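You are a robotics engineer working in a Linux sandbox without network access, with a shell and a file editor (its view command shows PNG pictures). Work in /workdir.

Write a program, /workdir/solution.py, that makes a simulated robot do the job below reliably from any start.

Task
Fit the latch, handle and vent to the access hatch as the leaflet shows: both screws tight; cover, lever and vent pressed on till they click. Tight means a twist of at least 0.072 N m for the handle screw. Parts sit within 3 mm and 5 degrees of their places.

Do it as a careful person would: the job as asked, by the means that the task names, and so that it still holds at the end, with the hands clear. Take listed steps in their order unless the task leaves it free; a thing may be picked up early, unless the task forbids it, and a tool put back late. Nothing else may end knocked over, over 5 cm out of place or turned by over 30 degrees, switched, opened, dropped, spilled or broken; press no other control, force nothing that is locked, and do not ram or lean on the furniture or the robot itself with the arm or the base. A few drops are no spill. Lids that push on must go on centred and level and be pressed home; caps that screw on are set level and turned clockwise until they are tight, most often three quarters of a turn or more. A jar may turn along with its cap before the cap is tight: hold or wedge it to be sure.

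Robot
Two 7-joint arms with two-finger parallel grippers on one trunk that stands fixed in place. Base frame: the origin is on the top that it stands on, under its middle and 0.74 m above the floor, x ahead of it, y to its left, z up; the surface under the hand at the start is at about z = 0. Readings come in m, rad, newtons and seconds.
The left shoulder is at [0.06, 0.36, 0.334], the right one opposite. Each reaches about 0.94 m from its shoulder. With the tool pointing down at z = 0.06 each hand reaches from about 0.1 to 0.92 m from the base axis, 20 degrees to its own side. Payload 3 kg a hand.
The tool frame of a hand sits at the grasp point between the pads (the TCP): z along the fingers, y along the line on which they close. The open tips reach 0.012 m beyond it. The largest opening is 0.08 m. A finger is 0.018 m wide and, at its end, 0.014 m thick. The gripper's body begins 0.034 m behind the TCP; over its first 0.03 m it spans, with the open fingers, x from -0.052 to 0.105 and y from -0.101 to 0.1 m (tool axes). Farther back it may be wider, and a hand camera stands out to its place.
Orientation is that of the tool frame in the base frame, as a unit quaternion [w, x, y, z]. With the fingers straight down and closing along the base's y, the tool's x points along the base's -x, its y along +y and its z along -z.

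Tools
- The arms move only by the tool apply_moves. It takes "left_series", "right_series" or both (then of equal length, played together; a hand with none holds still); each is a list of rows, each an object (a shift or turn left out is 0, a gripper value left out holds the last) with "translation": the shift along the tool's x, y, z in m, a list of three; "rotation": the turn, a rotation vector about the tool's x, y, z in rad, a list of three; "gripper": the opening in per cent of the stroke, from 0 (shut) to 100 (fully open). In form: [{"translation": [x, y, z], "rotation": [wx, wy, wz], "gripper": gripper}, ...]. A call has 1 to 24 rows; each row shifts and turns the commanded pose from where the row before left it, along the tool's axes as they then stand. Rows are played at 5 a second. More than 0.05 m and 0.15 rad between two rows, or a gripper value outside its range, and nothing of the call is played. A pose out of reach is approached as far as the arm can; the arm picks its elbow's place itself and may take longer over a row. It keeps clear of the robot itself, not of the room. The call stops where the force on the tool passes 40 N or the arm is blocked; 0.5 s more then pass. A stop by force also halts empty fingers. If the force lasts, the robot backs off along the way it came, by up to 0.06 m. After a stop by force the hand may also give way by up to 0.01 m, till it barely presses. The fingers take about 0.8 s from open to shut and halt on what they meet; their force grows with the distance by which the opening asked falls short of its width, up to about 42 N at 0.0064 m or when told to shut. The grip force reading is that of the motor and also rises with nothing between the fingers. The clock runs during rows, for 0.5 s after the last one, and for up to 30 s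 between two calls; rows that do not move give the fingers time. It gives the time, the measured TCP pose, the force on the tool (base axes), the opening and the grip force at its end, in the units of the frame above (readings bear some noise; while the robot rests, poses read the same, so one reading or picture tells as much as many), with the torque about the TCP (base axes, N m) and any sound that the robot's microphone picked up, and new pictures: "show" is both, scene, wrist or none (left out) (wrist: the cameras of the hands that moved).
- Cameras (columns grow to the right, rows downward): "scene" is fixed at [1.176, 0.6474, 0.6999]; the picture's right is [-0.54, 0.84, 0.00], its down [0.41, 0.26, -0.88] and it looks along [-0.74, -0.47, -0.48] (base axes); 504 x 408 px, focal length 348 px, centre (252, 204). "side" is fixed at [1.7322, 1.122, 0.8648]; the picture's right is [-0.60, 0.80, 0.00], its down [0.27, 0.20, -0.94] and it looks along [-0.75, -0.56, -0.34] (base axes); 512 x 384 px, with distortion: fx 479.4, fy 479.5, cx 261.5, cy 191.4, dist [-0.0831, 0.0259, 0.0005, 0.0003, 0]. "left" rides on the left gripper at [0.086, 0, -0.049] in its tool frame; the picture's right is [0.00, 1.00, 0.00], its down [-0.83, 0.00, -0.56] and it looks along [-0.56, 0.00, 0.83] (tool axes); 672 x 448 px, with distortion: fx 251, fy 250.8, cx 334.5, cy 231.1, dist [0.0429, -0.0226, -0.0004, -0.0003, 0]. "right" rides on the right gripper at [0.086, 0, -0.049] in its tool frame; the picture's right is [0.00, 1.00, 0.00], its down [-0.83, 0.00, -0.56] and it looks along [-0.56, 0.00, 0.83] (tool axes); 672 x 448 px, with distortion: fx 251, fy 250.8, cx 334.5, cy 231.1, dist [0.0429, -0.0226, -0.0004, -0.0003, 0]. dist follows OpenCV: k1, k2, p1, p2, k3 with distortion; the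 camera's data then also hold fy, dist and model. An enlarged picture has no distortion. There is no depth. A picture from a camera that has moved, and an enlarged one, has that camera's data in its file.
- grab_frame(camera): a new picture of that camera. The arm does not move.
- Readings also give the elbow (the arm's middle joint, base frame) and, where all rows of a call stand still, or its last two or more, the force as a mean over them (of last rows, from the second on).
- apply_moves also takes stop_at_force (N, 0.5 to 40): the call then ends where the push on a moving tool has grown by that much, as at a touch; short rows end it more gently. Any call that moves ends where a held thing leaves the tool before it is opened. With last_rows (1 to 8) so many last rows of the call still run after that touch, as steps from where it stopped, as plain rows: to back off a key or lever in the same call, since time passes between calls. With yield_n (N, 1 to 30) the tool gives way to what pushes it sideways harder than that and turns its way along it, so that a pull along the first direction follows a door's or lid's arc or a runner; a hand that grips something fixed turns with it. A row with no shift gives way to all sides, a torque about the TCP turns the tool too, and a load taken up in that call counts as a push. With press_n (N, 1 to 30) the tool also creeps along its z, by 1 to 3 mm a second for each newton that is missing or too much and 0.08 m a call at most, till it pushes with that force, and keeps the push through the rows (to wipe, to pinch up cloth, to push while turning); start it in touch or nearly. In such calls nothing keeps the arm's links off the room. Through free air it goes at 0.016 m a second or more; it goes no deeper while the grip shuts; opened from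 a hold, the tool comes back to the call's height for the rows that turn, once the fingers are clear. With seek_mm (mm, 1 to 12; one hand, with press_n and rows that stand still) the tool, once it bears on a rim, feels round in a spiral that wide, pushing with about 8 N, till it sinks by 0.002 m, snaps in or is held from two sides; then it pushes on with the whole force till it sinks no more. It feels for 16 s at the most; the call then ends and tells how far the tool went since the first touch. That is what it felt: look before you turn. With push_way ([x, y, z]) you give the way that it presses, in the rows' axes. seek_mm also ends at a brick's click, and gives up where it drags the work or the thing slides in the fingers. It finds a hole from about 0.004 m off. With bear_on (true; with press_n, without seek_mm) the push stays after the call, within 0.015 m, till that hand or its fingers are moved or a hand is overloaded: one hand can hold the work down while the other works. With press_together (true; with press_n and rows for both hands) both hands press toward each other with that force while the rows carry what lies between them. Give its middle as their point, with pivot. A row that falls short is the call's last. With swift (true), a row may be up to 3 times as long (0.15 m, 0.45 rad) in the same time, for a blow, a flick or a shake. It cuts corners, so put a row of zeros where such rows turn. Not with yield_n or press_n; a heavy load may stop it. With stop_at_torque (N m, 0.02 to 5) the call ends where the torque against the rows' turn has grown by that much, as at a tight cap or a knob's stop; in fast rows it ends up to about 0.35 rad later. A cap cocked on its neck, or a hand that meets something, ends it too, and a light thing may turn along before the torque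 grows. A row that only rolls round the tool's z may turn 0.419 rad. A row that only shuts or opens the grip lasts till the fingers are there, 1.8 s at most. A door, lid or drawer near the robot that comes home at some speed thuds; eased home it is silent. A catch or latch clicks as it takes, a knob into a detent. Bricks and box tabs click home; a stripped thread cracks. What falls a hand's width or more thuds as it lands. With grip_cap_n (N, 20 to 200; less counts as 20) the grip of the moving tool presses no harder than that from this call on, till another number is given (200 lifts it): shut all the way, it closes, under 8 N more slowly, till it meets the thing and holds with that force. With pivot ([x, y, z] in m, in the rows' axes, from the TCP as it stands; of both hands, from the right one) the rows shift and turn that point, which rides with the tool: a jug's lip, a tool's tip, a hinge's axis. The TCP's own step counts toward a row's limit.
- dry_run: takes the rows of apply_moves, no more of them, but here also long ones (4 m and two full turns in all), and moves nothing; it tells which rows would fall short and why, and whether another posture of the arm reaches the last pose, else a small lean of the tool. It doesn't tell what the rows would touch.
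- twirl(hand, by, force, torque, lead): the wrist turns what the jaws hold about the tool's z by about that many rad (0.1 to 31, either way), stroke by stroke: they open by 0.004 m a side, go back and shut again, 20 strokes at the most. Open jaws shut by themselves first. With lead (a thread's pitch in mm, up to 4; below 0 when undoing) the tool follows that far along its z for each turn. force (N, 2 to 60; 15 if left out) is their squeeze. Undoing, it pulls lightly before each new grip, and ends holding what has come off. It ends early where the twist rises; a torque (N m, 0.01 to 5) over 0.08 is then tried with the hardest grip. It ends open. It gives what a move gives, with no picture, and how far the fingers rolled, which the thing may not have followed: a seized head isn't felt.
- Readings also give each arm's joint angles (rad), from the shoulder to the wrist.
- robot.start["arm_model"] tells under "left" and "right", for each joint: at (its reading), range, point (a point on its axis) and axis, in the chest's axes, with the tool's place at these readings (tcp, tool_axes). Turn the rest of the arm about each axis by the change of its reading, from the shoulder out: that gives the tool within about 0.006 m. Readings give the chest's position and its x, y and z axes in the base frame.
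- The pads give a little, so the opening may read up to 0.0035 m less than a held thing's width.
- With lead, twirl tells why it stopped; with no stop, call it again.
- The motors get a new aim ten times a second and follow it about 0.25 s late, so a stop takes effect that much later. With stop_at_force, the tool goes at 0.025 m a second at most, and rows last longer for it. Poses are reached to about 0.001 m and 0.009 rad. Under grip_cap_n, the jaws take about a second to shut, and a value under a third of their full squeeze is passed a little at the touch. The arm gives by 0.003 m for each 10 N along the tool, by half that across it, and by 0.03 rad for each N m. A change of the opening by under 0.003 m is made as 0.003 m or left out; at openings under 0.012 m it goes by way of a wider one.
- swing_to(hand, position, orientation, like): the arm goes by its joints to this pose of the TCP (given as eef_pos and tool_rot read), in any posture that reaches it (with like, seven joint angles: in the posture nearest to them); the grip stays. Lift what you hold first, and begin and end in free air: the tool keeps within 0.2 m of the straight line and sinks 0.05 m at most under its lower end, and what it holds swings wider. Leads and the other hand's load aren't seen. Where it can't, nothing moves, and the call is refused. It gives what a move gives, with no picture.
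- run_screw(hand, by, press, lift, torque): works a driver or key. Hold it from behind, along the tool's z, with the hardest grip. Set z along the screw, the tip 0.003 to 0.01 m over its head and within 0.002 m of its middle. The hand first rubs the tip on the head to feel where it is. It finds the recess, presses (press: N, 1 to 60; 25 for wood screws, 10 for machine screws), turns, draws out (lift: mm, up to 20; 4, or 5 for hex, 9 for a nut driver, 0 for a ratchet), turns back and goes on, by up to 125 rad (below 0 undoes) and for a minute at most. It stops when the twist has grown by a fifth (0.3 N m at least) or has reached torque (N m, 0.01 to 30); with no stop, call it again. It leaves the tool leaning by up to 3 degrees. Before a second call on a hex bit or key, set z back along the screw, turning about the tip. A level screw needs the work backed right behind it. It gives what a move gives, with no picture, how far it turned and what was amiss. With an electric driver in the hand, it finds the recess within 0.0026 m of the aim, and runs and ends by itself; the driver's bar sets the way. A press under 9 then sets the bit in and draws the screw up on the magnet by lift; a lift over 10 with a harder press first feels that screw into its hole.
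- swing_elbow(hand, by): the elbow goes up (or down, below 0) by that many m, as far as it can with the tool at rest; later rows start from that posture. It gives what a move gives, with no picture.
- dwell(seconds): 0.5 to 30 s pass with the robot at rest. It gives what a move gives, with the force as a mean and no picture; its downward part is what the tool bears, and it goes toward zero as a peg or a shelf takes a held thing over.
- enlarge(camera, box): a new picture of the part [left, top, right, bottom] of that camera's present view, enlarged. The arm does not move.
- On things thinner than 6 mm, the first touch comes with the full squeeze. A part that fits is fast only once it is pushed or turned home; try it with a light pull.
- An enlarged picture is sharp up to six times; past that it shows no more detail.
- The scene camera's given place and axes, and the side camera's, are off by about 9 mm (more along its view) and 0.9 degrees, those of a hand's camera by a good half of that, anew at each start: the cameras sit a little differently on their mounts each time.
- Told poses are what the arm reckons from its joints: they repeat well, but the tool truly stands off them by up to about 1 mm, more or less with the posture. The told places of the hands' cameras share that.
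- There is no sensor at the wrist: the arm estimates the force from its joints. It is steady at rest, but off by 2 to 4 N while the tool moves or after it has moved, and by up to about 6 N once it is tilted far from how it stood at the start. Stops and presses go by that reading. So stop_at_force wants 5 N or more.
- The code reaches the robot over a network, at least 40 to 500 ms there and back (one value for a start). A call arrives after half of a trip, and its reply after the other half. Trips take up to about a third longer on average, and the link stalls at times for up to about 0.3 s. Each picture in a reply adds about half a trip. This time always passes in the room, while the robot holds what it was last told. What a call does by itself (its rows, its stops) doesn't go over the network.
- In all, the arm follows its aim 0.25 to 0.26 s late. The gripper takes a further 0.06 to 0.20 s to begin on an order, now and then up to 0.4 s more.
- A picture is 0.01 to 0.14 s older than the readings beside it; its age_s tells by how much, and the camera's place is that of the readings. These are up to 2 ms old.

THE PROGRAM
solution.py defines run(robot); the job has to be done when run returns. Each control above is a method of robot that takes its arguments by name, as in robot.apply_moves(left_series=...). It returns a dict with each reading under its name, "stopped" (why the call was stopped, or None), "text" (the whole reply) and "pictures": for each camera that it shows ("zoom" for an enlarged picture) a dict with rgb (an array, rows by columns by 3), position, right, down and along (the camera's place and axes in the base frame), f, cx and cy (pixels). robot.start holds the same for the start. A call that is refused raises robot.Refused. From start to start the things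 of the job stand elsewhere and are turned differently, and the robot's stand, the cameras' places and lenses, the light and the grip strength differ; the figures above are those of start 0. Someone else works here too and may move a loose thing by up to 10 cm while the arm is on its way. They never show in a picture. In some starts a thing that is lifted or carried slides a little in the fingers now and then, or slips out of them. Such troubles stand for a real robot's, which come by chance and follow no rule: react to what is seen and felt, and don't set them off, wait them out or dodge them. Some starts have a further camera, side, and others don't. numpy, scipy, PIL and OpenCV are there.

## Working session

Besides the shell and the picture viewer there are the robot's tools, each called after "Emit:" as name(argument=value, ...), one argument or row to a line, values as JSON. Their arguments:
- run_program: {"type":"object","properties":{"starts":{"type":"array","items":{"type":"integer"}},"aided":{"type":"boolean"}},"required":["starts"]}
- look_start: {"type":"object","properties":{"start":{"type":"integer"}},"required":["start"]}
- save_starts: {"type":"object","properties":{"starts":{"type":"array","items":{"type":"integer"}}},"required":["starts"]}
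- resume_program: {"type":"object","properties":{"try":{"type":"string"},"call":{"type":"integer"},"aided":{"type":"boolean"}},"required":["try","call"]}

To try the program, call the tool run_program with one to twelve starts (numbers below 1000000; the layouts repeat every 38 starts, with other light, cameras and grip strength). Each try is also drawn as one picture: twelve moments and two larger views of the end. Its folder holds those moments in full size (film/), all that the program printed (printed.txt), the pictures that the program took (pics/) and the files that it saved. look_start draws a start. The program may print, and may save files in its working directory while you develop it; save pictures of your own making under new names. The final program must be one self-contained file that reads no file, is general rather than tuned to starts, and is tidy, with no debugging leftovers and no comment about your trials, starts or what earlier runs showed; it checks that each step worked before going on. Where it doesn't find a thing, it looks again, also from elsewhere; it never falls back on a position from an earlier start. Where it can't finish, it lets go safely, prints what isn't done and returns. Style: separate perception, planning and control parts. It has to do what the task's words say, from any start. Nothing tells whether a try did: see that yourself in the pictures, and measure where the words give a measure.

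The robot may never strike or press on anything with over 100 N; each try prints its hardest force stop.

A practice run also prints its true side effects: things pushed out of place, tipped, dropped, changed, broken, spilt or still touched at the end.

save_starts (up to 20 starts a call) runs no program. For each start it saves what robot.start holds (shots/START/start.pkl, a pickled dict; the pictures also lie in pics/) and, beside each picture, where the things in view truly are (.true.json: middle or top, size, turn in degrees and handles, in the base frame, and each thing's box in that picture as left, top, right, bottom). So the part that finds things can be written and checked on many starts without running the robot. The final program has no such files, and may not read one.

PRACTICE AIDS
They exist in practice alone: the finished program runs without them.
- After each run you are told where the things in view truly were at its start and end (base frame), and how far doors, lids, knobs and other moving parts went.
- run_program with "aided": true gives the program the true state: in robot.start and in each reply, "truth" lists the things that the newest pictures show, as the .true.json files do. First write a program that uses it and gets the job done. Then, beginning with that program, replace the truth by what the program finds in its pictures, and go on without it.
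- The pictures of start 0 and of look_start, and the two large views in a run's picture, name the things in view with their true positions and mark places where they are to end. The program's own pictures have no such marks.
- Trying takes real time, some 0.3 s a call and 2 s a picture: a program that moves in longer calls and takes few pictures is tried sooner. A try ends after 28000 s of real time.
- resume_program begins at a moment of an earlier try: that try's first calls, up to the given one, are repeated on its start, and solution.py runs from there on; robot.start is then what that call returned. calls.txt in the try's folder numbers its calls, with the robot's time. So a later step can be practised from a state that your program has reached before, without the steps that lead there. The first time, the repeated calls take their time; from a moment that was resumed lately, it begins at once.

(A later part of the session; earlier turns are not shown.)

View /workdir/pics/m0.png

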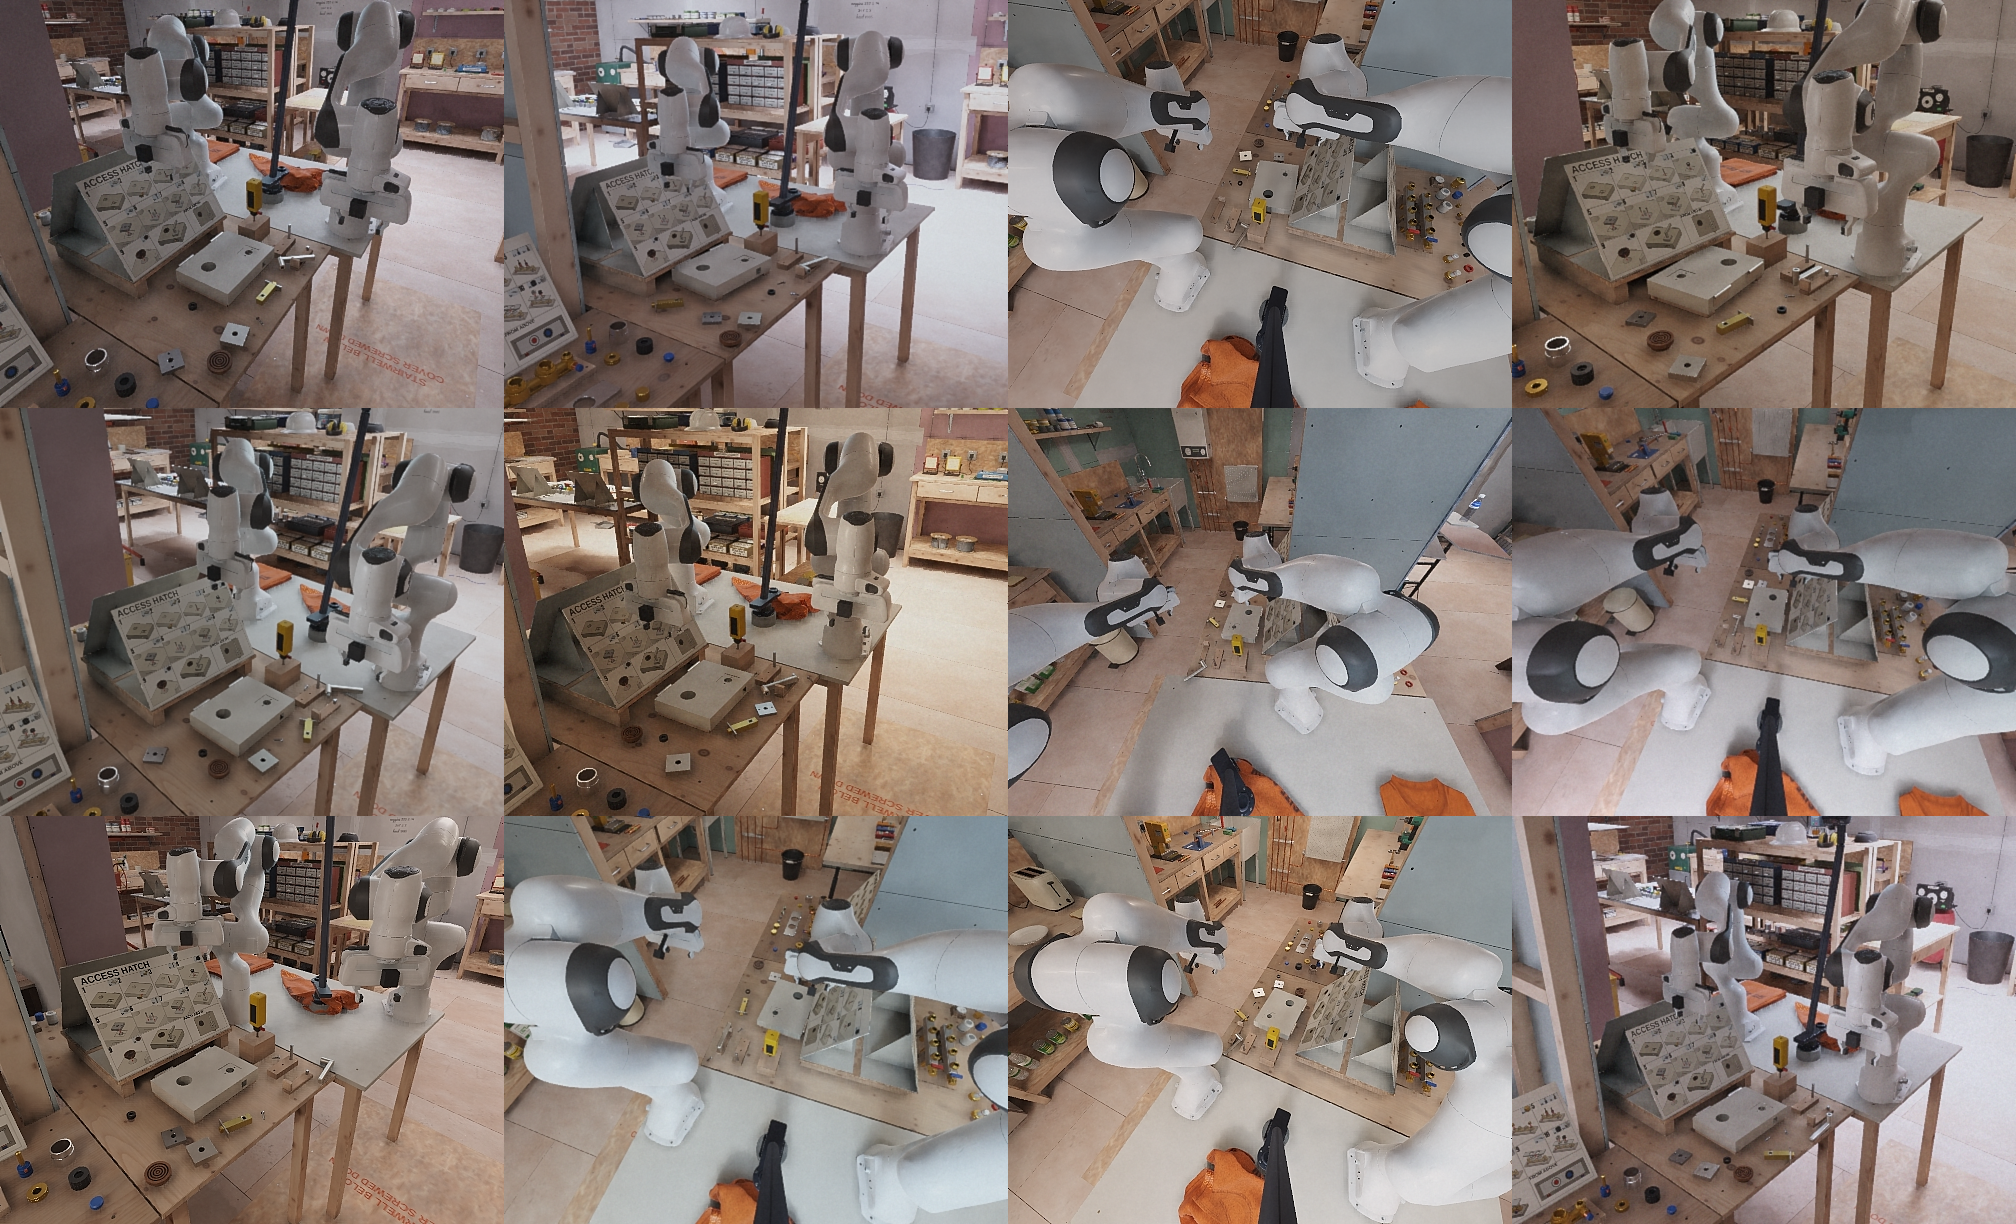

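```bash
cd /workdir; cat > summ.py <<'E'
import json,glob,pickle,collections
rows=collections.defaultdict(list)
extra=set()
for s in range(38):
    th={}
    for f in glob.glob(f'shots/{s}/pics/*.true.json'):
        for t in json.load(open(f))['things']:
            if 'size' not in t: extra.add((s,json.dumps({k:v for k,v in t.items() if k!='box'}))); continue
            th[(t['name'],tuple(t['centre']))]=t
    for k,t in sorted(th.items()):
        rows[t['name']].append((s,t))
for n,l in rows.items():
    print('==',n,set(tuple(t['size']) for s,t in l))
    if 'leaflet' in n or 'screwdr' in n or 'spindle' in n:
        print(collections.Counter((tuple(t['centre']),t['yaw'],t['tilt']) for s,t in l)); continue
    print('; '.join(f"{s}:{int(t['centre'][0]*1000)},{int(t['centre'][1]*1000)}"+(f",z{int(t['centre'][2]*1000)}" if 'lever' in n else '')+f" y{t['yaw']:.0f}"+(f" t{t['tilt']}" if t['tilt'] not in(0,83) else '') for s,t in l))
for e in sorted(extra)[:10]: print(e)
print(len(extra))
E
python3 summ.py
```

```text
== access hatch {(0.25, 0.199, 0.057)}
0:500,116 y179; 1:509,83 y173; 2:513,138 y7; 3:467,84 y9; 4:577,132 y-177; 5:559,108 y-178; 6:535,-450 y131; 7:530,104 y-180; 8:523,-445 y137; 9:558,77 y174; 10:528,176 y177; 11:528,110 y180; 12:517,104 y177; 13:600,125 y-178; 14:528,110 y180; 15:548,92 y12; 16:522,-507 y135; 17:528,110 y180; 18:528,160 y-180; 19:521,105 y-178; 20:522,101 y101; 21:483,109 y177; 22:549,153 y177; 23:506,84 y10; 24:544,105 y-178; 25:528,110 y180; 26:549,111 y-179; 27:549,124 y180; 28:553,118 y177; 29:528,110 y180; 30:508,81 y176; 31:528,110 y-180; 32:528,110 y180; 33:545,113 y179; 34:544,105 y180; 35:517,102 y-178; 36:593,116 y178; 37:528,160 y-180
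== access hatch leaflet {(0.42, 0.193, 0.265)}
Counter({((0.528, -0.114, 0.203), 180.0, 0): 19, ((0.528, -0.064, 0.203), 180.0, 0): 4, ((0.578, -0.114, 0.203), 180.0, 0): 4, ((0.364, -0.595, 0.203), 135.0, 0): 2, ((0.479, -0.12, 0.203), -179.0, 0): 1, ((0.526, -0.111, 0.203), -180.0, 0): 1, ((0.528, -0.066, 0.203), 179.0, 0): 1, ((0.364, -0.666, 0.203), 135.0, 0): 1, ((0.525, -0.068, 0.203), -179.0, 0): 1, ((0.478, -0.118, 0.203), 179.0, 0): 1, ((0.519, -0.114, 0.203), 180.0, 0): 1, ((0.528, -0.117, 0.203), 179.0, 0): 1, ((0.527, -0.115, 0.203), 179.0, 0): 1})
== electric cross screwdriver {(0.042, 0.042, 0.134)}
Counter({((0.293, 0.091, 0.159), 180.0, 0): 22, ((0.293, 0.141, 0.159), 180.0, 0): 6, ((0.343, 0.091, 0.159), 180.0, 0): 4, ((0.243, 0.091, 0.159), 180.0, 0): 2, ((0.342, -0.284, 0.159), 135.0, 0): 2, ((0.342, -0.355, 0.159), 135.0, 0): 1})
== handle screw {(0.009, 0.009, 0.026)}
0:340,153 y10; 0:622,310 y65; 1:446,263 y-37; 1:486,334 y179; 2:470,379 y112; 2:489,346 y150; 3:370,275 y-154; 4:323,173 y86; 4:569,266 y-58; 5:301,339 y65; 5:362,166 y113; 6:531,-250 y73; 6:604,-240 y134; 7:295,321 y135; 7:428,313 y-119; 8:647,-279 y74; 9:399,250 y82; 10:532,309 y87; 10:544,341 y101; 11:461,251 y163; 11:526,232 y-176; 12:439,292 y143; 12:449,242 y136; 13:404,168 y37; 14:309,347 y17 t79; 14:736,294 y99; 16:460,-231 y-146; 16:546,-339 y128; 17:308,248 y-110; 18:282,210 y-170; 18:631,301 y75; 19:439,261 y-54; 19:473,323 y131; 20:446,332 y86; 20:530,288 y107; 21:356,330 y-155; 21:530,315 y21; 22:505,285 y64; 23:405,249 y-172; 23:546,222 y61; 24:362,170 y-138; 25:310,159 y99; 26:375,125 y91; 26:577,299 y67; 27:230,267 y173; 27:427,275 y-165; 28:381,88 y-68; 28:436,302 y174; 29:450,228 y3; 29:638,339 y64; 30:242,331 y16; 30:446,289 y176; 31:393,253 y165; 31:574,320 y26; 32:391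,341 y81; 33:433,273 y-161; 33:622,247 y-81; 34:450,286 y-158; 34:492,272 y2; 35:393,235 y120; 35:598,256 y102; 36:404,146 y161; 36:686,278 y105; 37:447,312 y153; 37:631,353 y40
== heating manifold leaflet {(0.42, 0.193, 0.265)}
Counter({((0.522, -0.331, 0.203), 0.0, 0): 23, ((0.522, -0.281, 0.203), 0.0, 0): 6, ((0.572, -0.331, 0.203), 0.0, 0): 4, ((0.472, -0.331, 0.203), 0.0, 0): 2, ((0.206, -0.745, 0.203), -45.0, 0): 2, ((0.206, -0.815, 0.203), -45.0, 0): 1})
== inner rose plate {(0.052, 0.052, 0.01)}
0:833,197 y-123; 1:725,212 y127; 2:717,165 y-79; 3:679,74 y-158; 4:844,68 y-52; 5:515,290 y135; 6:795,-566 y126; 7:716,170 y174; 8:721,-505 y-154; 9:739,189 y-89; 10:735,268 y-79; 11:768,88 y101; 12:737,135 y3; 13:787,109 y69; 14:677,264 y14; 15:781,52 y-30; 16:691,-390 y-164; 17:814,191 y171; 18:700,260 y170; 19:775,275 y133; 20:699,87 y74; 21:714,142 y-23; 22:764,116 y85; 23:720,76 y135; 24:799,207 y98; 25:754,109 y-26; 26:736,166 y89; 27:783,25 y-171; 28:773,132 y25; 29:703,212 y118; 30:753,65 y39; 31:824,147 y87; 32:738,89 y-111; 33:765,90 y28; 34:763,68 y-81; 35:836,204 y55; 36:796,124 y-82; 37:752,203 y47
== lever handle {(0.02, 0.122, 0.044)}
0:368,294,z21 y-6 t90; 1:309,312,z21 y158 t90; 2:243,213,z10 y165 t90; 3:255,245,z22 y-91 t179; 4:255,278,z10 y125 t90; 5:405,284,z23 y-90 t100; 6:449,-80,z17 y178 t113; 7:405,260,z10 y178 t90; 8:450,-82,z10 y-31 t90; 9:334,293,z34 y-90; 10:264,333,z17 y-111 t112; 11:390,339,z22 y94 t179; 12:334,293,z34 y-90; 13:276,322,z10 y-155 t90; 14:335,270,z16 y-18 t90; 15:357,273,z10 y-174 t90; 16:371,-279,z10 y134 t90; 17:390,296,z10 y-104 t90; 18:323,321,z19 y-81 t100; 19:234,155,z10 y-179 t90; 20:241,347,z10 y25 t90; 21:199,166,z10 y175 t90; 22:197,186,z10 y-157 t90; 23:253,285,z18 y-109 t116; 24:365,270,z10 y172 t90; 25:352,302,z24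 y-90 t111; 26:283,252,z12 y-95 t69; 27:346,233,z15 y0 t9; 28:211,295,z11 y135 t73; 29:345,321,z1 y161 t16; 30:319,293,z21 y149 t90; 31:271,146,z10 y11 t90; 32:375,271,z16 y-18 t90; 33:219,186,z10 y132 t90; 34:200,270,z10 y-161 t90; 35:296,303,z10 y4 t90; 36:384,293,z34 y-90; 37:349,289,z16 y-83 t87
== rose cover {(0.059, 0.059, 0.015)}
0:697,284 y-165; 1:683,307 y-154; 2:668,331 y-156; 3:732,298 y-153; 4:663,293 y-4; 5:821,209 y37; 6:779,-430 y129; 7:694,251 y180; 8:769,-430 y120; 9:782,66 y91; 10:620,350 y39; 11:764,197 y18; 12:661,260 y-94; 13:760,295 y-177; 14:737,86 y-79; 15:750,204 y161; 16:748,-506 y144; 17:701,192 y94; 18:784,171 y52; 19:675,268 y149; 20:730,293 y89; 21:700,247 y173; 22:445,360 y-155; 23:470,276 y29; 24:739,307 y-49; 25:702,269 y1; 26:653,277 y172; 27:744,185 y-51; 28:654,281 y174; 29:769,299 y-81; 30:724,200 y-66; 31:716,124 y-51; 32:625,272 y-162; 33:798,243 y-85; 34:670,298 y175; 35:669,316 y2; 36:759,297 y-128; 37:693,335 y-169
== round vent {(0.058, 0.058, 0.021)}
0:781,300 y-175; 1:790,322 y-47; 2:774,292 y23; 3:713,189 y6; 4:763,233 y173; 5:796,33 y83; 6:852,-500 y-93; 7:790,271 y-166; 8:834,-518 y-73; 9:789,290 y48; 10:725,134 y172; 11:708,293 y10; 12:792,282 y-180; 13:788,201 y-19; 14:801,290 y109; 15:771,308 y-2; 16:764,-642 y59; 17:551,276 y-118; 18:697,157 y-177; 19:731,107 y-54; 20:702,188 y72; 21:797,231 y-61; 22:777,232 y-8; 23:769,190 y-126; 24:771,8 y56; 25:817,280 y43; 26:779,261 y-169; 27:771,294 y-84; 28:772,296 y11; 29:809,113 y72; 30:755,308 y-44; 31:726,250 y-124; 32:722,260 y16; 33:699,278 y62; 34:764,303 y-34; 35:707,43 y-60; 36:858,279 y-28; 37:784,318 y-30
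== spring cassette {(0.023, 0.023, 0.01)}
0:673,126 y-147; 1:514,270 y-87; 2:501,302 y-83; 3:437,301 y-27; 4:750,154 y142; 5:759,110 y63; 6:725,-591 y-143; 7:693,16 y-145; 8:640,-633 y-139; 9:612,288 y-168; 10:801,297 y17; 11:688,207 y-165; 12:810,220 y-17; 13:539,310 y-159; 14:752,197 y-80; 15:625,286 y-151; 16:594,-309 y37; 17:788,37 y146; 18:651,351 y-166; 19:785,196 y-30; 20:806,122 y29; 21:409,267 y118; 22:523,325 y61; 23:664,327 y166; 24:614,326 y-43; 25:590,317 y-68; 26:815,334 y-106; 27:833,213 y-80; 28:448,257 y103; 29:698,283 y-22; 30:808,170 y-13; 31:652,258 y-139; 32:797,213 y176; 33:546,336 y-23; 34:772,138 y17; 35:796,299 y-94; 36:753,202 y-177; 37:715,57 y56
== square spindle {(0.008, 0.008, 0.072)}
Counter({((0.261, 0.212, 0.04), 180.0, 0): 18, ((0.261, 0.262, 0.04), 180.0, 0): 5, ((0.311, 0.212, 0.04), 180.0, 0): 4, ((0.211, 0.212, 0.04), 180.0, 0): 2, ((0.405, -0.176, 0.04), 135.0, 0): 2, ((0.405, -0.247, 0.04), 135.0, 0): 1})
== tubular latch {(0.056, 0.09, 0.019)}
0:525,276 y-91; 1:735,59 y43; 2:562,313 y3; 3:556,259 y-98; 4:482,304 y-57; 5:619,274 y59; 6:662,-315 y94; 7:570,270 y-2; 8:683,-353 y28; 9:516,277 y-85; 10:438,370 y-22; 11:573,315 y-139; 12:525,288 y40; 13:665,296 y180; 14:532,264 y76; 15:463,286 y5; 16:633,-681 y-116; 17:714,84 y24; 18:430,345 y-169; 19:522,255 y-95; 20:604,315 y-15; 21:513,259 y-90; 22:673,341 y78; 23:628,258 y-86; 24:535,266 y-94; 25:511,276 y-178; 26:474,320 y-146; 27:595,293 y137; 28:562,275 y-90; 29:472,315 y103; 30:538,291 y12; 31:507,278 y24; 32:510,281 y-161; 33:536,274 y-92; 34:566,263 y106; 35:722,203 y-24; 36:602,332 y-90; 37:562,325 y-90
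== flow knob {(0.042, 0.042, 0.026)}
5:980,160 y180; 10:930,210 y180; 21:880,160 y180; 24:930,160 y180; 25:930,160 y180
== trim sleeve {(0.047, 0.047, 0.042)}
5:980,70 y180; 10:930,120 y180; 15:930,70 y180; 21:880,70 y180; 24:930,70 y180; 25:930,70 y180; 35:930,70 y180
== dial thermometer {(0.04, 0.04, 0.031)}
17:777,-645 y0
== heating manifold {(0.256, 0.156, 0.106)}
17:524,-520 y0
(5, '{"name": "electric cross screwdriver shaft", "centre": [0.343, 0.09, 0.055], "moves": "turns", "axis": [0.0, 0.01, 1.0], "pivot": [0.343, 0.09, 0.006], "now": -0.0, "shut_open": [0.0, 360.0]}')
(6, '{"name": "way bar (green end pushed in: it drives in; red: o", "centre": [0.346, -0.281, 0.108], "moves": "slides", "axis": [0.71, 0.71, -0.01], "now": 0.005, "shut_open": [-0.005, 0.005]}')
(7, '{"name": "electric cross screwdriver shaft", "centre": [0.293, 0.09, 0.055], "moves": "turns", "axis": [0.0, 0.01, 1.0], "pivot": [0.293, 0.09, 0.006], "now": -0.0, "shut_open": [0.0, 360.0]}')
(7, '{"name": "way bar (green end pushed in: it drives in; red: o", "centre": [0.293, 0.096, 0.108], "moves": "slides", "axis": [0.0, 1.0, -0.01], "now": 0.005, "shut_open": [-0.005, 0.005]}')
(8, '{"name": "electric cross screwdriver shaft", "centre": [0.342, -0.285, 0.055], "moves": "turns", "axis": [0.01, 0.01, 1.0], "pivot": [0.342, -0.285, 0.006], "now": -0.0, "shut_open": [0.0, 360.0]}')
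(8, '{"name": "way bar (green end pushed in: it drives in; red: o", "centre": [0.346, -0.281, 0.108], "moves": "slides", "axis": [0.71, 0.71, -0.01], "now": 0.005, "shut_open": [-0.005, 0.005]}')
(11, '{"name": "electric cross screwdriver shaft", "centre": [0.293, 0.09, 0.055], "moves": "turns", "axis": [0.0, 0.01, 1.0], "pivot": [0.293, 0.09, 0.006], "now": -0.0, "shut_open": [0.0, 360.0]}')
(11, '{"name": "way bar (green end pushed in: it drives in; red: o", "centre": [0.293, 0.096, 0.108], "moves": "slides", "axis": [0.0, 1.0, -0.01], "now": 0.005, "shut_open": [-0.005, 0.005]}')
(14, '{"name": "electric cross screwdriver shaft", "centre": [0.293, 0.09, 0.055], "moves": "turns", "axis": [0.0, 0.01, 1.0], "pivot": [0.293, 0.09, 0.006], "now": -0.0, "shut_open": [0.0, 360.0]}')
(14, '{"name": "way bar (green end pushed in: it drives in; red: o", "centre": [0.293, 0.096, 0.108], "moves": "slides", "axis": [0.0, 1.0, -0.01], "now": 0.005, "shut_open": [-0.005, 0.005]}')
34
```

```bash
cd /workdir; python3 summ.py | tail -11 >/dev/null; python3 - <<'E'
import json,glob,pickle
names=set()
for s in range(38):
    d=pickle.load(open(f'shots/{s}/start.pkl','rb'))
    print(s,d['left_eef_pos'],d['left_tool_rot'],d['right_eef_pos'],d['right_tool_rot'],d['pictures']['scene']['position'].round(2),round(d['pictures']['scene']['f']),d['pictures']['left']['f'],d['pictures']['left']['rgb'].shape[:2], d['left_finger_gap'])
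    for f in glob.glob(f'shots/{s}/pics/*.true.json'):
        for t in json.load(open(f))['things']: names.add(t['name'])
print(names)
E
python3 -c "
import cv2,numpy as np
ims=[]
for s in (6,16,20):
  ims.append(np.hstack([cv2.resize(cv2.imread(f'shots/{s}/pics/000_{c}.png'),(672,448)) for c in ('scene','left','right')]))
cv2.imwrite('pics/m.png',np.vstack(ims))
"
```

```text
0 [0.4505, 0.4863, 0.2635] [0.0, 0.0, 1.0, 0.0] [0.6148, 0.0143, 0.3585] [-0.001, 0.0, 1.0, 0.0] [1.18 0.65 0.7 ] 348 251.0 (448, 672) 0.0799
1 [0.4199, 0.5246, 0.2634] [0.0, 0.0, 1.0, 0.0] [0.576, -0.015, 0.3055] [-0.001, 0.001, 1.0, 0.0] [1.78 1.07 0.79] 560 251.0 (448, 672) 0.08
2 [0.4313, 0.4586, 0.2784] [-0.001, 0.001, 1.0, 0.0] [0.4826, 0.05, 0.3688] [0.0, 0.0, 1.0, 0.0] [-0.09  0.02  0.89] 226 251.0 (448, 672) 0.0801
3 [0.4953, 0.4538, 0.2853] [0.001, 0.001, 1.0, 0.0] [0.5564, -0.0628, 0.3376] [0.0, 0.001, 1.0, 0.0] [1.26 0.96 0.65] 505 251.0 (448, 672) 0.08
4 [0.4966, 0.4523, 0.2963] [0.001, 0.0, 1.0, 0.0] [0.5249, 0.0135, 0.3704] [0.0, 0.0, 1.0, 0.0] [1.31 0.88 0.88] 442 251.0 (448, 672) 0.08
5 [0.4519, 0.4962, 0.3027] [0.0, 0.001, 1.0, 0.0] [0.6428, 0.0263, 0.2623] [0.0, 0.001, 1.0, 0.0] [1.49 0.81 0.83] 468 251.0 (448, 672) 0.08
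6 [0.5671, -0.0608, 0.3166] [-0.001, -0.001, 1.0, 0.001] [0.3866, -0.4317, 0.3451] [0.001, 0.001, 1.0, 0.0] [-0.09 -0.06  0.9 ] 190 251.0 (448, 672) 0.08
7 [0.4238, 0.416, 0.3622] [0.0, 0.0, 1.0, 0.0] [0.4852, -0.001, 0.3291] [0.0, 0.0, 1.0, 0.0] [-0.08  0.01  0.89] 197 251.0 (448, 672) 0.0799
8 [0.5929, -0.0015, 0.3257] [0.0, 0.0, 1.0, 0.0] [0.3506, -0.4853, 0.3558] [0.001, 0.0, 1.0, 0.0] [ 1.36 -0.32  0.66] 350 251.0 (448, 672) 0.08
9 [0.4681, 0.4881, 0.3156] [0.001, 0.001, 1.0, 0.0] [0.4851, 0.0084, 0.2915] [0.0, 0.0, 1.0, 0.0] [-0.09  0.02  0.89] 245 251.0 (448, 672) 0.0801
10 [0.4295, 0.5188, 0.2871] [0.0, 0.001, 1.0, 0.0] [0.652, 0.0123, 0.2951] [0.0, 0.0, 1.0, 0.0] [-0.09  0.03  0.89] 202 251.0 (448, 672) 0.0801
11 [0.4544, 0.4946, 0.3662] [0.0, 0.0, 1.0, 0.0] [0.5546, -0.0779, 0.3484] [0.0, 0.0, 1.0, 0.0] [1.56 1.11 1.04] 532 251.0 (448, 672) 0.08
12 [0.4806, 0.4693, 0.3134] [0.0, 0.001, 1.0, 0.0] [0.4848, 0.0255, 0.3698] [0.0, -0.001, 1.0, -0.001] [1.48 0.71 0.73] 469 251.0 (448, 672) 0.0801
13 [0.5322, 0.4431, 0.3028] [0.001, 0.001, 1.0, 0.001] [0.556, -0.0643, 0.3378] [0.0, 0.0, 1.0, 0.0] [1.06 0.62 0.73] 308 251.0 (448, 672) 0.0799
14 [0.4021, 0.5106, 0.372] [0.0, 0.0, 1.0, 0.0] [0.5397, 0.0699, 0.2967] [0.0, 0.0, 1.0, 0.0] [1.48 0.63 1.13] 382 251.0 (448, 672) 0.0801
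15 [0.4798, 0.4703, 0.2748] [0.0, 0.0, 1.0, 0.0] [0.6792, -0.0629, 0.3194] [0.001, 0.001, 1.0, 0.0] [0.98 0.66 1.05] 269 251.0 (448, 672) 0.08
16 [0.5444, -0.0723, 0.297] [0.0, 0.0, 1.0, 0.0] [0.3335, -0.4644, 0.3512] [-0.001, -0.001, 1.0, 0.0] [ 1.34 -0.71  0.6 ] 395 251.0 (448, 672) 0.08
17 [0.518, 0.4443, 0.3695] [0.0, 0.0, 1.0, 0.0] [0.4556, -0.501, 0.3058] [0.0, -0.001, 1.0, 0.0] [-0.08  0.01  0.89] 262 251.0 (448, 672) 0.08
18 [0.4577, 0.5229, 0.3718] [0.0, 0.0, 1.0, 0.0] [0.4851, 0.0166, 0.3088] [0.0, 0.0, 1.0, 0.0] [2.41 0.93 0.92] 560 251.0 (448, 672) 0.08
19 [0.4245, 0.3656, 0.3449] [0.001, -0.003, 1.0, -0.001] [0.4851, -0.0135, 0.3207] [0.0, 0.0, 1.0, 0.0] [-0.09  0.03  0.89] 221 251.0 (448, 672) 0.0799
20 [0.4616, 0.4295, 0.3221] [0.0, 0.0, 1.0, 0.0] [0.4851, 0.0021, 0.359] [0.0, 0.0, 1.0, 0.0] [-0.09  0.02  0.89] 190 251.0 (448, 672) 0.08
21 [0.4915, 0.458, 0.3158] [0.0, 0.0, 1.0, 0.0] [0.5754, 0.0315, 0.2636] [0.0, 0.001, 1.0, 0.0] [2.48 0.9  0.83] 560 251.0 (448, 672) 0.08
22 [0.4357, 0.5113, 0.3334] [0.0, 0.001, 1.0, 0.0] [0.5569, 0.057, 0.3125] [0.001, 0.0, 1.0, 0.0] [1.09 0.61 0.84] 307 251.0 (448, 672) 0.0801
23 [0.5285, 0.4149, 0.3073] [0.0, 0.0, 1.0, 0.0] [0.5144, -0.0172, 0.3158] [-0.001, 0.001, 1.0, 0.0] [1.17 0.18 1.22] 272 251.0 (448, 672) 0.08
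24 [0.502, 0.4466, 0.2787] [0.0, 0.0, 1.0, 0.0] [0.6058, 0.0312, 0.2694] [-0.001, 0.0, 1.0, 0.0] [1.52 0.57 1.1 ] 399 251.0 (448, 672) 0.0799
25 [0.4794, 0.4073, 0.2765] [0.001, 0.0, 1.0, 0.0] [0.6149, 0.0269, 0.2958] [0.0, 0.0, 1.0, 0.0] [2.63 1.67 0.88] 560 251.0 (448, 672) 0.08
26 [0.5088, 0.439, 0.3216] [0.001, 0.0, 1.0, 0.0] [0.5349, -0.0467, 0.2995] [0.0, 0.0, 1.0, -0.001] [-0.08  0.04  0.9 ] 196 251.0 (448, 672) 0.08
27 [0.4157, 0.3989, 0.3642] [0.0, 0.0, 1.0, 0.0] [0.5253, -0.035, 0.335] [0.0, 0.0, 1.0, 0.0] [1.3  0.81 1.12] 367 251.0 (448, 672) 0.0802
28 [0.4275, 0.435, 0.3625] [0.0, -0.001, 1.0, 0.0] [0.554, -0.0821, 0.3096] [0.0, 0.001, 1.0, 0.001] [1.25 0.93 0.78] 439 251.0 (448, 672) 0.0799
29 [0.4736, 0.4015, 0.3554] [0.0, 0.0, 1.0, 0.0] [0.5302, 0.0359, 0.3236] [0.0, 0.0, 1.0, 0.0] [1.01 0.59 0.99] 263 251.0 (448, 672) 0.08
30 [0.4378, 0.3911, 0.3309] [0.001, -0.001, 1.0, -0.002] [0.4835, 0.0347, 0.3466] [0.001, 0.0, 1.0, 0.0] [-0.08  0.01  0.89] 201 251.0 (448, 672) 0.0799
31 [0.4425, 0.3362, 0.3626] [0.0, 0.0, 1.0, 0.0] [0.5311, -0.0819, 0.312] [0.002, -0.002, 1.0, -0.001] [1.74 0.46 0.61] 560 251.0 (448, 672) 0.0801
32 [0.4719, 0.4781, 0.3662] [0.0, 0.0, 1.0, 0.0] [0.5985, -0.0502, 0.3243] [0.0, 0.001, 1.0, 0.0] [1.66 0.52 0.76] 512 251.0 (448, 672) 0.0801
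33 [0.4724, 0.4532, 0.2879] [0.0, 0.0, 1.0, 0.0] [0.5668, -0.0329, 0.3692] [0.0, 0.0, 1.0, 0.0] [1.43 0.79 0.8 ] 456 251.0 (448, 672) 0.0801
34 [0.4676, 0.4821, 0.3568] [0.0, 0.0, 1.0, 0.0] [0.6197, -0.036, 0.3547] [0.0, 0.0, 1.0, 0.0] [1.22 0.12 1.23] 288 251.0 (448, 672) 0.08
35 [0.4853, 0.4646, 0.3507] [0.0, 0.0, 1.0, 0.0] [0.5694, 0.0493, 0.284] [0.0, 0.0, 1.0, 0.0] [-0.09  0.01  0.88] 219 251.0 (448, 672) 0.08
36 [0.5186, 0.445, 0.3373] [0.0, 0.0, 1.0, 0.0] [0.5796, 0.0166, 0.3411] [0.0, 0.001, 1.0, 0.001] [1.76 0.99 1.09] 508 251.0 (448, 672) 0.08
37 [0.3655, 0.4405, 0.2742] [0.001, 0.001, 1.0, 0.0] [0.6189, 0.0333, 0.3682] [0.001, 0.0, 1.0, 0.0] [-0.09  0.04  0.89] 199 251.0 (448, 672) 0.08
{'flow knob', 'rose cover', 'square spindle', 'spring cassette', 'inner rose plate', 'electric cross screwdriver', 'way bar (green end pushed in: it drives in; red: o', 'dial thermometer', 'handle screw', 'electric cross screwdriver shaft', 'round vent', 'heating manifold leaflet', 'access hatch', 'access hatch leaflet', 'lever handle', 'tubular latch', 'trim sleeve', 'heating manifold'}
```

View /workdir/pics/m.png

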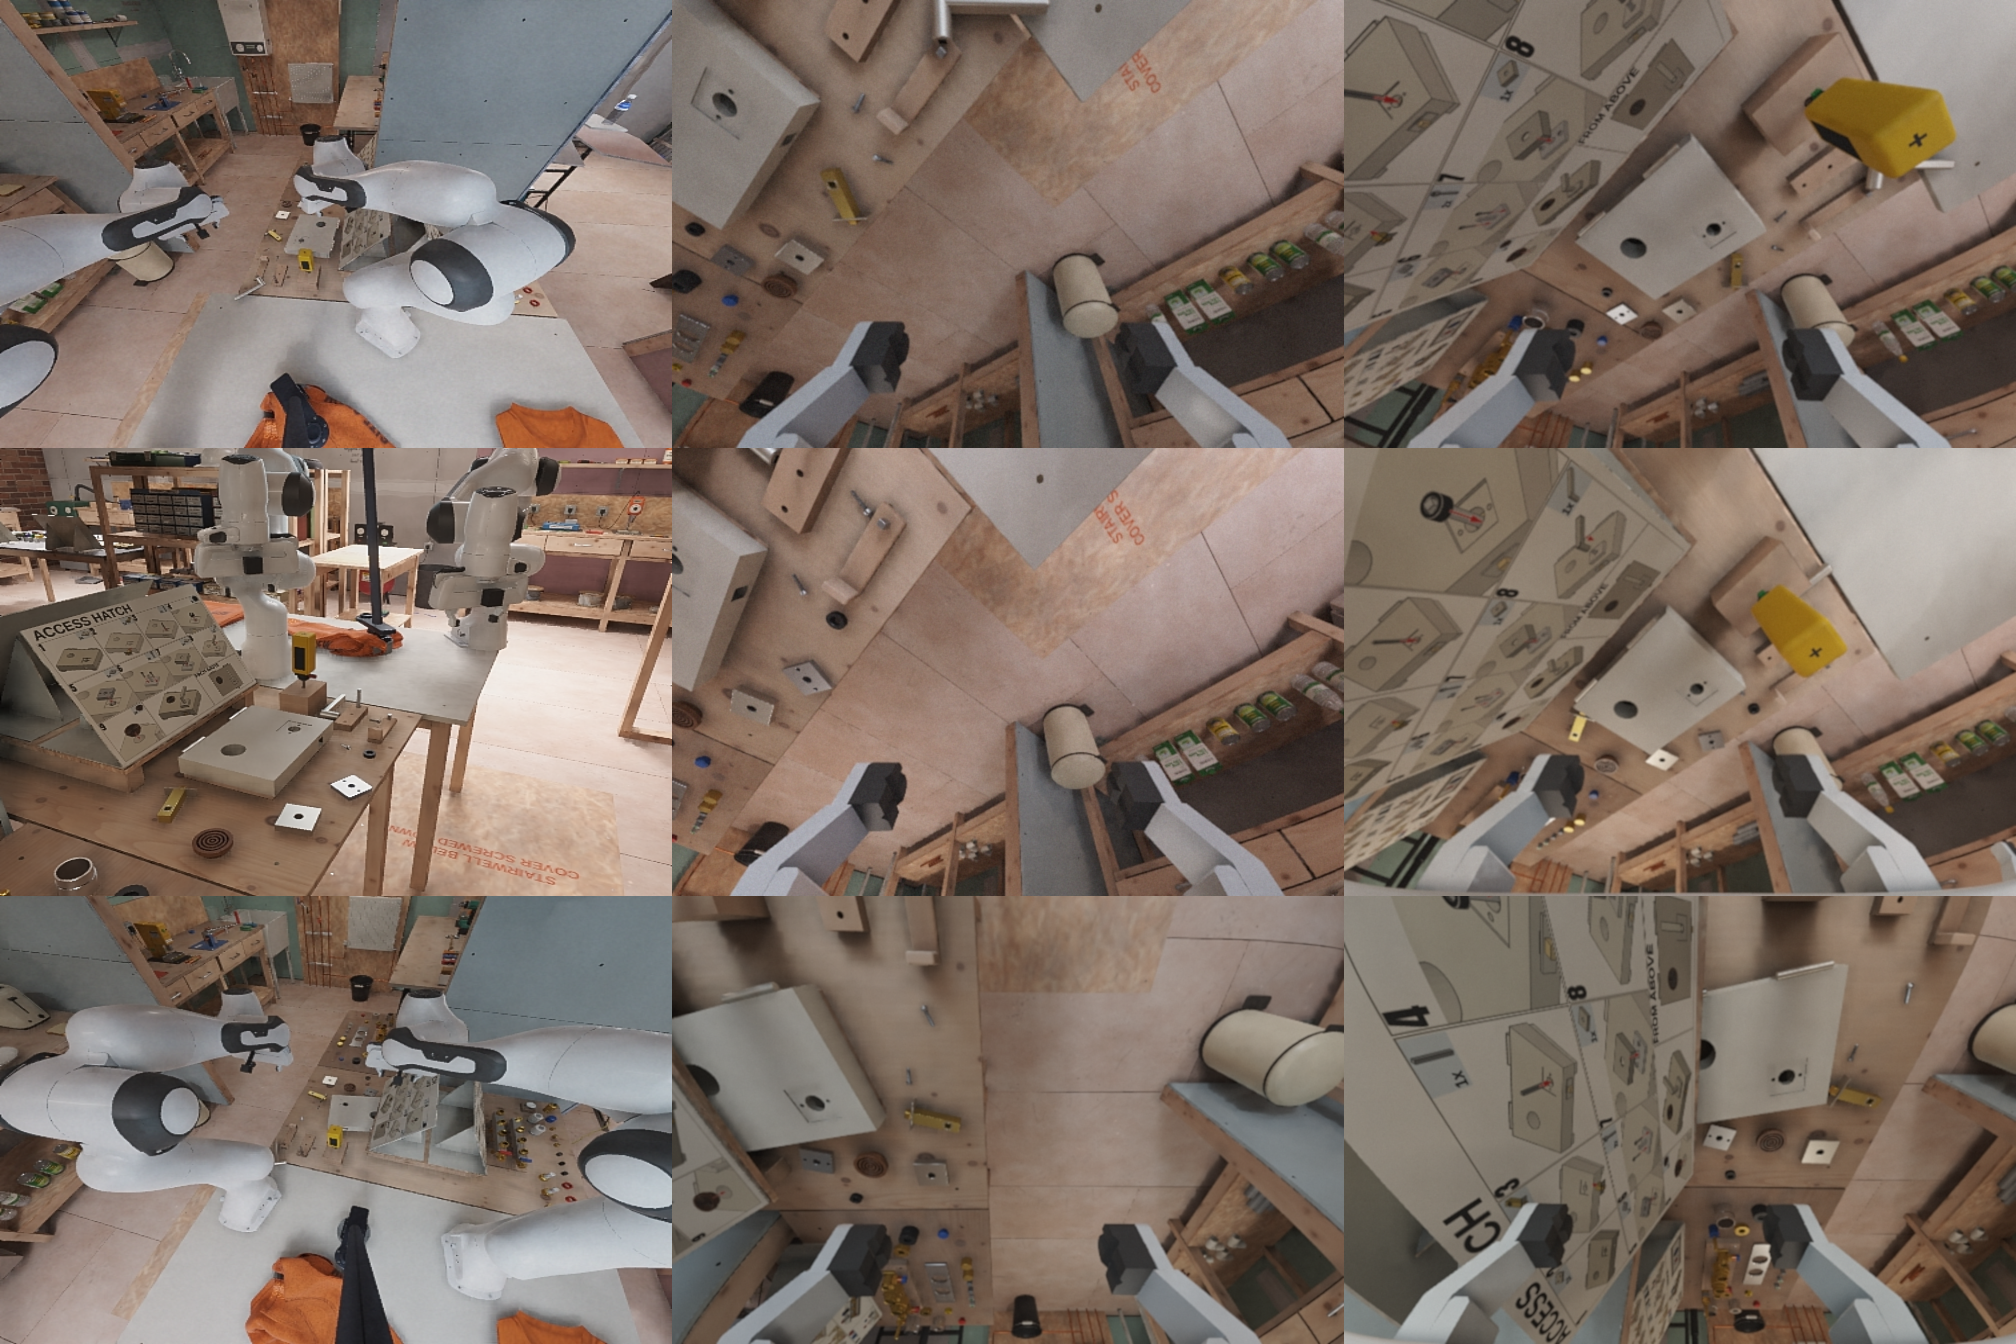

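```bash
cd /workdir; cat > solution.py <<'E'
import os, sys, numpy as np, cv2
def run(robot):
    print(os.getcwd(), os.listdir('.'), sys.path, os.path.exists('/workdir/summ.py'))
    print(dir(robot))
    print(robot.start.get('truth'))
    r=robot.enlarge(camera='scene', box=[40,130,260,300])
    print(r['text'], {k:(v if k!='rgb' else v.shape) for k,v in r['pictures']['zoom'].items()})
    r=robot.enlarge(camera='scene', box=[50,140,150,220])
    r=robot.enlarge(camera='scene', box=[130,140,230,220])
    r=robot.enlarge(camera='scene', box=[70,200,170,290])
    r=robot.enlarge(camera='scene', box=[140,190,240,280])
    r=robot.enlarge(camera='scene', box=[220,170,340,290])
    print(r['text'], {k:(v if k!='rgb' else v.shape) for k,v in r['pictures']['zoom'].items()})
E
```

```text
(no output)
```

Emit:
run_program(
  starts=[3],
  aided=true,
)

```text
start 3: the program ran to its end; ended at 1 s after 6 calls; force stops 0; side effects: none; picture: runs/003_start3/film.png
truly, at the start (base frame, m): access hatch middle [0.467, 0.084, 0.029], turned 9.0 degrees; tubular latch middle [0.556, 0.259, 0.009], turned -98.0 degrees; square spindle middle [0.211, 0.212, 0.04], turned 180.0 degrees; spring cassette middle [0.437, 0.301, 0.005], turned -27.0 degrees; inner rose plate middle [0.679, 0.074, 0.005], turned -158.0 degrees; handle screw middle [0.37, 0.275, 0.003], turned -154.0 degrees; rose cover middle [0.732, 0.298, 0.008], turned -153.0 degrees; lever handle middle [0.255, 0.245, 0.022], turned -91.0 degrees; round vent middle [0.713, 0.189, 0.011], turned 6.0 degrees; access hatch leaflet middle [0.479, -0.12, 0.203], turned -179.0 degrees; heating manifold leaflet middle [0.472, -0.331, 0.203], turned 0.0 degrees; electric cross screwdriver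 middle [0.243, 0.091, 0.159], turned 180.0 degrees
truly, at the end (base frame, m): access hatch middle [0.467, 0.084, 0.029], turned 9.0 degrees; tubular latch middle [0.556, 0.259, 0.009], turned -98.0 degrees; square spindle middle [0.211, 0.212, 0.04], turned 180.0 degrees; spring cassette middle [0.437, 0.301, 0.005], turned -27.0 degrees; inner rose plate middle [0.679, 0.074, 0.005], turned -158.0 degrees; handle screw middle [0.204, 0.295, 0.003], turned -48.0 degrees; handle screw middle [0.37, 0.275, 0.003], turned -154.0 degrees; rose cover middle [0.732, 0.298, 0.008], turned -153.0 degrees; lever handle middle [0.255, 0.245, 0.022], turned -91.0 degrees; round vent middle [0.713, 0.189, 0.011], turned 6.0 degrees; access hatch leaflet middle [0.479, -0.12, 0.203], turned -179.0 degrees; heating manifold leaflet middle [0.472, -0.331, 0.203], turned 0.0 degrees; electric cross screwdriver middle [0.243, 0.091, 0.159], turned 180.0 degrees; way bar (green end pushed in: it drives in; red: o middle [0.243, 0.096, 0.108], slid to 0.005 (shut -0.005, open 0.005); electric cross screwdriver shaft middle [0.243, 0.09, 0.055], turned to -0.0 degrees (shut 0.0, open 360.0)
truly, parts that move: way bar (green end pushed in: it drives in; red: o slides from -5 (shut) to 5 (open) mm: 5 at the start, 5 to 5 on the way, 5 at the end; electric cross screwdriver shaft turns from 0 (shut) to 360 (open) degrees: -0 at the start, -0 to -0 on the way, -0 at the end
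repr__', '__setattr__', '__sizeof__', '__static_attributes__', '__str__', '__subclasshook__', '__weakref__', '_answer', '_n', 'start']
[{'name': 'access hatch', 'centre': [0.467, 0.084, 0.029], 'size': [0.25, 0.199, 0.057], 'yaw': 9.0, 'tilt': 0, 'foot_top_z': [0.0, 0.057]}, {'name': 'tubular latch', 'centre': [0.556, 0.259, 0.009], 'size': [0.056, 0.09, 0.019], 'yaw': -98.0, 'tilt': 0, 'foot_top_z': [0.0, 0.019]}, {'name': 'square spindle', 'centre': [0.211, 0.212, 0.04], 'size': [0.008, 0.008, 0.072], 'yaw': 180.0, 'tilt': 0, 'foot_top_z': [0.004, 0.076]}, {'name': 'spring cassette', 'centre': [0.437, 0.301, 0.005], 'size': [0.023, 0.023, 0.01], 'yaw': -27.0, 'tilt': 0, 'foot_top_z': [0.0, 0.01]}, {'name': 'inner rose plate', 'centre': [0.679, 0.074, 0.005], 'size': [0.052, 0.052, 0.01], 'yaw': -158.0, 'tilt': 0, 'foot_top_z': [0.0, 0.01]}, {'name': 'handle screw', 'centre': [0.37, 0.275, 0.003], 'size': [0.009, 0.009, 0.026], 'yaw': -154.0, 'tilt': 83, 'foot_top_z': [-0.004, 0.01]}, {'name': 'rose cover', 'centre': [0.732, 0.298, 0.008], 'size': [0.059, 0.059, 0.015], 'yaw': -153.0, 'tilt': 0, 'foot_top_z': [0.0, 0.015]}, {'name': 'lever handle', 'centre': [0.255, 0.245, 0.022], 'size': [0.02, 0.122, 0.044], 'yaw': -91.0, 'tilt': 179, 'foot_top_z': [-0.001, 0.044]}, {'name': 'round vent', 'centre': [0.713, 0.189, 0.011], 'size': [0.058, 0.058, 0.021], 'yaw': 6.0, 'tilt': 0, 'foot_top_z': [0.0, 0.021]}, {'name': 'access hatch leaflet', 'centre': [0.479, -0.12, 0.203], 'size': [0.42, 0.193, 0.265], 'yaw': -179.0, 'tilt': 0, 'foot_top_z': [0.07, 0.335]}, {'name': 'heating manifold leaflet', 'centre': [0.472, -0.331, 0.203], 'size': [0.42, 0.193, 0.265], 'yaw': 0.0, 'tilt': 0, 'foot_top_z': [0.07, 0.335]}, {'name': 'electric cross screwdriver', 'centre': [0.243, 0.091, 0.159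], 'size': [0.042, 0.042, 0.134], 'yaw': 180.0, 'tilt': 0, 'foot_top_z': [0.092, 0.226]}]
2.29 times; it has an f, cx and cy of its own {'position': array([1.2635, 0.9554, 0.6473]), 'right': array([-0.6597,  0.7515,  0.    ]), 'down': array([ 0.2622,  0.2302, -0.9372]), 'along': array([-0.7043, -0.6183, -0.3489]), 'f': 1156.7, 'cx': 485.7, 'cy': 178.8, 'age_s': 0.093, 'rgb': (408, 504, 3)}
3.40 times; it has an f, cx and cy of its own {'position': array([1.2635, 0.9554, 0.6473]), 'right': array([-0.6597,  0.7515,  0.    ]), 'down': array([ 0.2622,  0.2302, -0.9372]), 'along': array([-0.7043, -0.6183, -0.3489]), 'f': 1716.7, 'cx': 156.8, 'cy': 115.6, 'age_s': 0.107, 'rgb': (408, 504, 3)}
```

```bash
cd /workdir; ls -R runs/003_start3; head -c 1500 runs/003_start3/printed.txt; cat runs/003_start3/calls.txt; python3 -c "
import cv2,numpy as np,glob
f=sorted(glob.glob('runs/003_start3/pics/*zoom*.png'))
ims=[cv2.imread(x) for x in f]
cv2.imwrite('pics/m.png',np.vstack([np.hstack(ims[:3]),np.hstack(ims[3:])]))
"
```

```text
runs/003_start3:
calls.txt
film
film.png
pics
printed.txt
solution.py

runs/003_start3/film:
00_0s.png
01_0s.png
02_0s.png
03_0s.png
04_0s.png
05_0s.png
06_1s.png
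07_1s.png
08_1s.png
09_1s.png
10_1s.png
11_1s.png

runs/003_start3/pics:
000_left.json
000_left.png
000_right.json
000_right.png
000_scene.json
000_scene.png
000_side.json
000_side.png
001_zoom.json
001_zoom.png
002_zoom.json
002_zoom.png
003_zoom.json
003_zoom.png
004_zoom.json
004_zoom.png
005_zoom.json
005_zoom.png
006_zoom.json
006_zoom.png
['Refused', '__class__', '__delattr__', '__dict__', '__dir__', '__doc__', '__eq__', '__firstlineno__', '__format__', '__ge__', '__getattr__', '__getattribute__', '__getstate__', '__gt__', '__hash__', '__init__', '__init_subclass__', '__le__', '__lt__', '__module__', '__ne__', '__new__', '__reduce__', '__reduce_ex__', '__repr__', '__setattr__', '__sizeof__', '__static_attributes__', '__str__', '__subclasshook__', '__weakref__', '_answer', '_n', 'start']
[{'name': 'access hatch', 'centre': [0.467, 0.084, 0.029], 'size': [0.25, 0.199, 0.057], 'yaw': 9.0, 'tilt': 0, 'foot_top_z': [0.0, 0.057]}, {'name': 'tubular latch', 'centre': [0.556, 0.259, 0.009], 'size': [0.056, 0.09, 0.019], 'yaw': -98.0, 'tilt': 0, 'foot_top_z': [0.0, 0.019]}, {'name': 'square spindle', 'centre': [0.211, 0.212, 0.04], 'size': [0.008, 0.008, 0.072], 'yaw': 180.0, 'tilt': 0, 'foot_top_z': [0.004, 0.076]}, {'name': 'spring cassette', 'centre': [0.437, 0.301, 0.005], 'size': [0.023, 0.023, 0.01], 'yaw': -27.0, 'tilt': 0, 'foot_top_z': [0.0, 0.01]}, {1 0.1 s enlarge
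2 0.2 s enlarge
3 0.3 s enlarge
4 0.5 s enlarge
5 0.6 s enlarge
6 0.8 s enlarge
```

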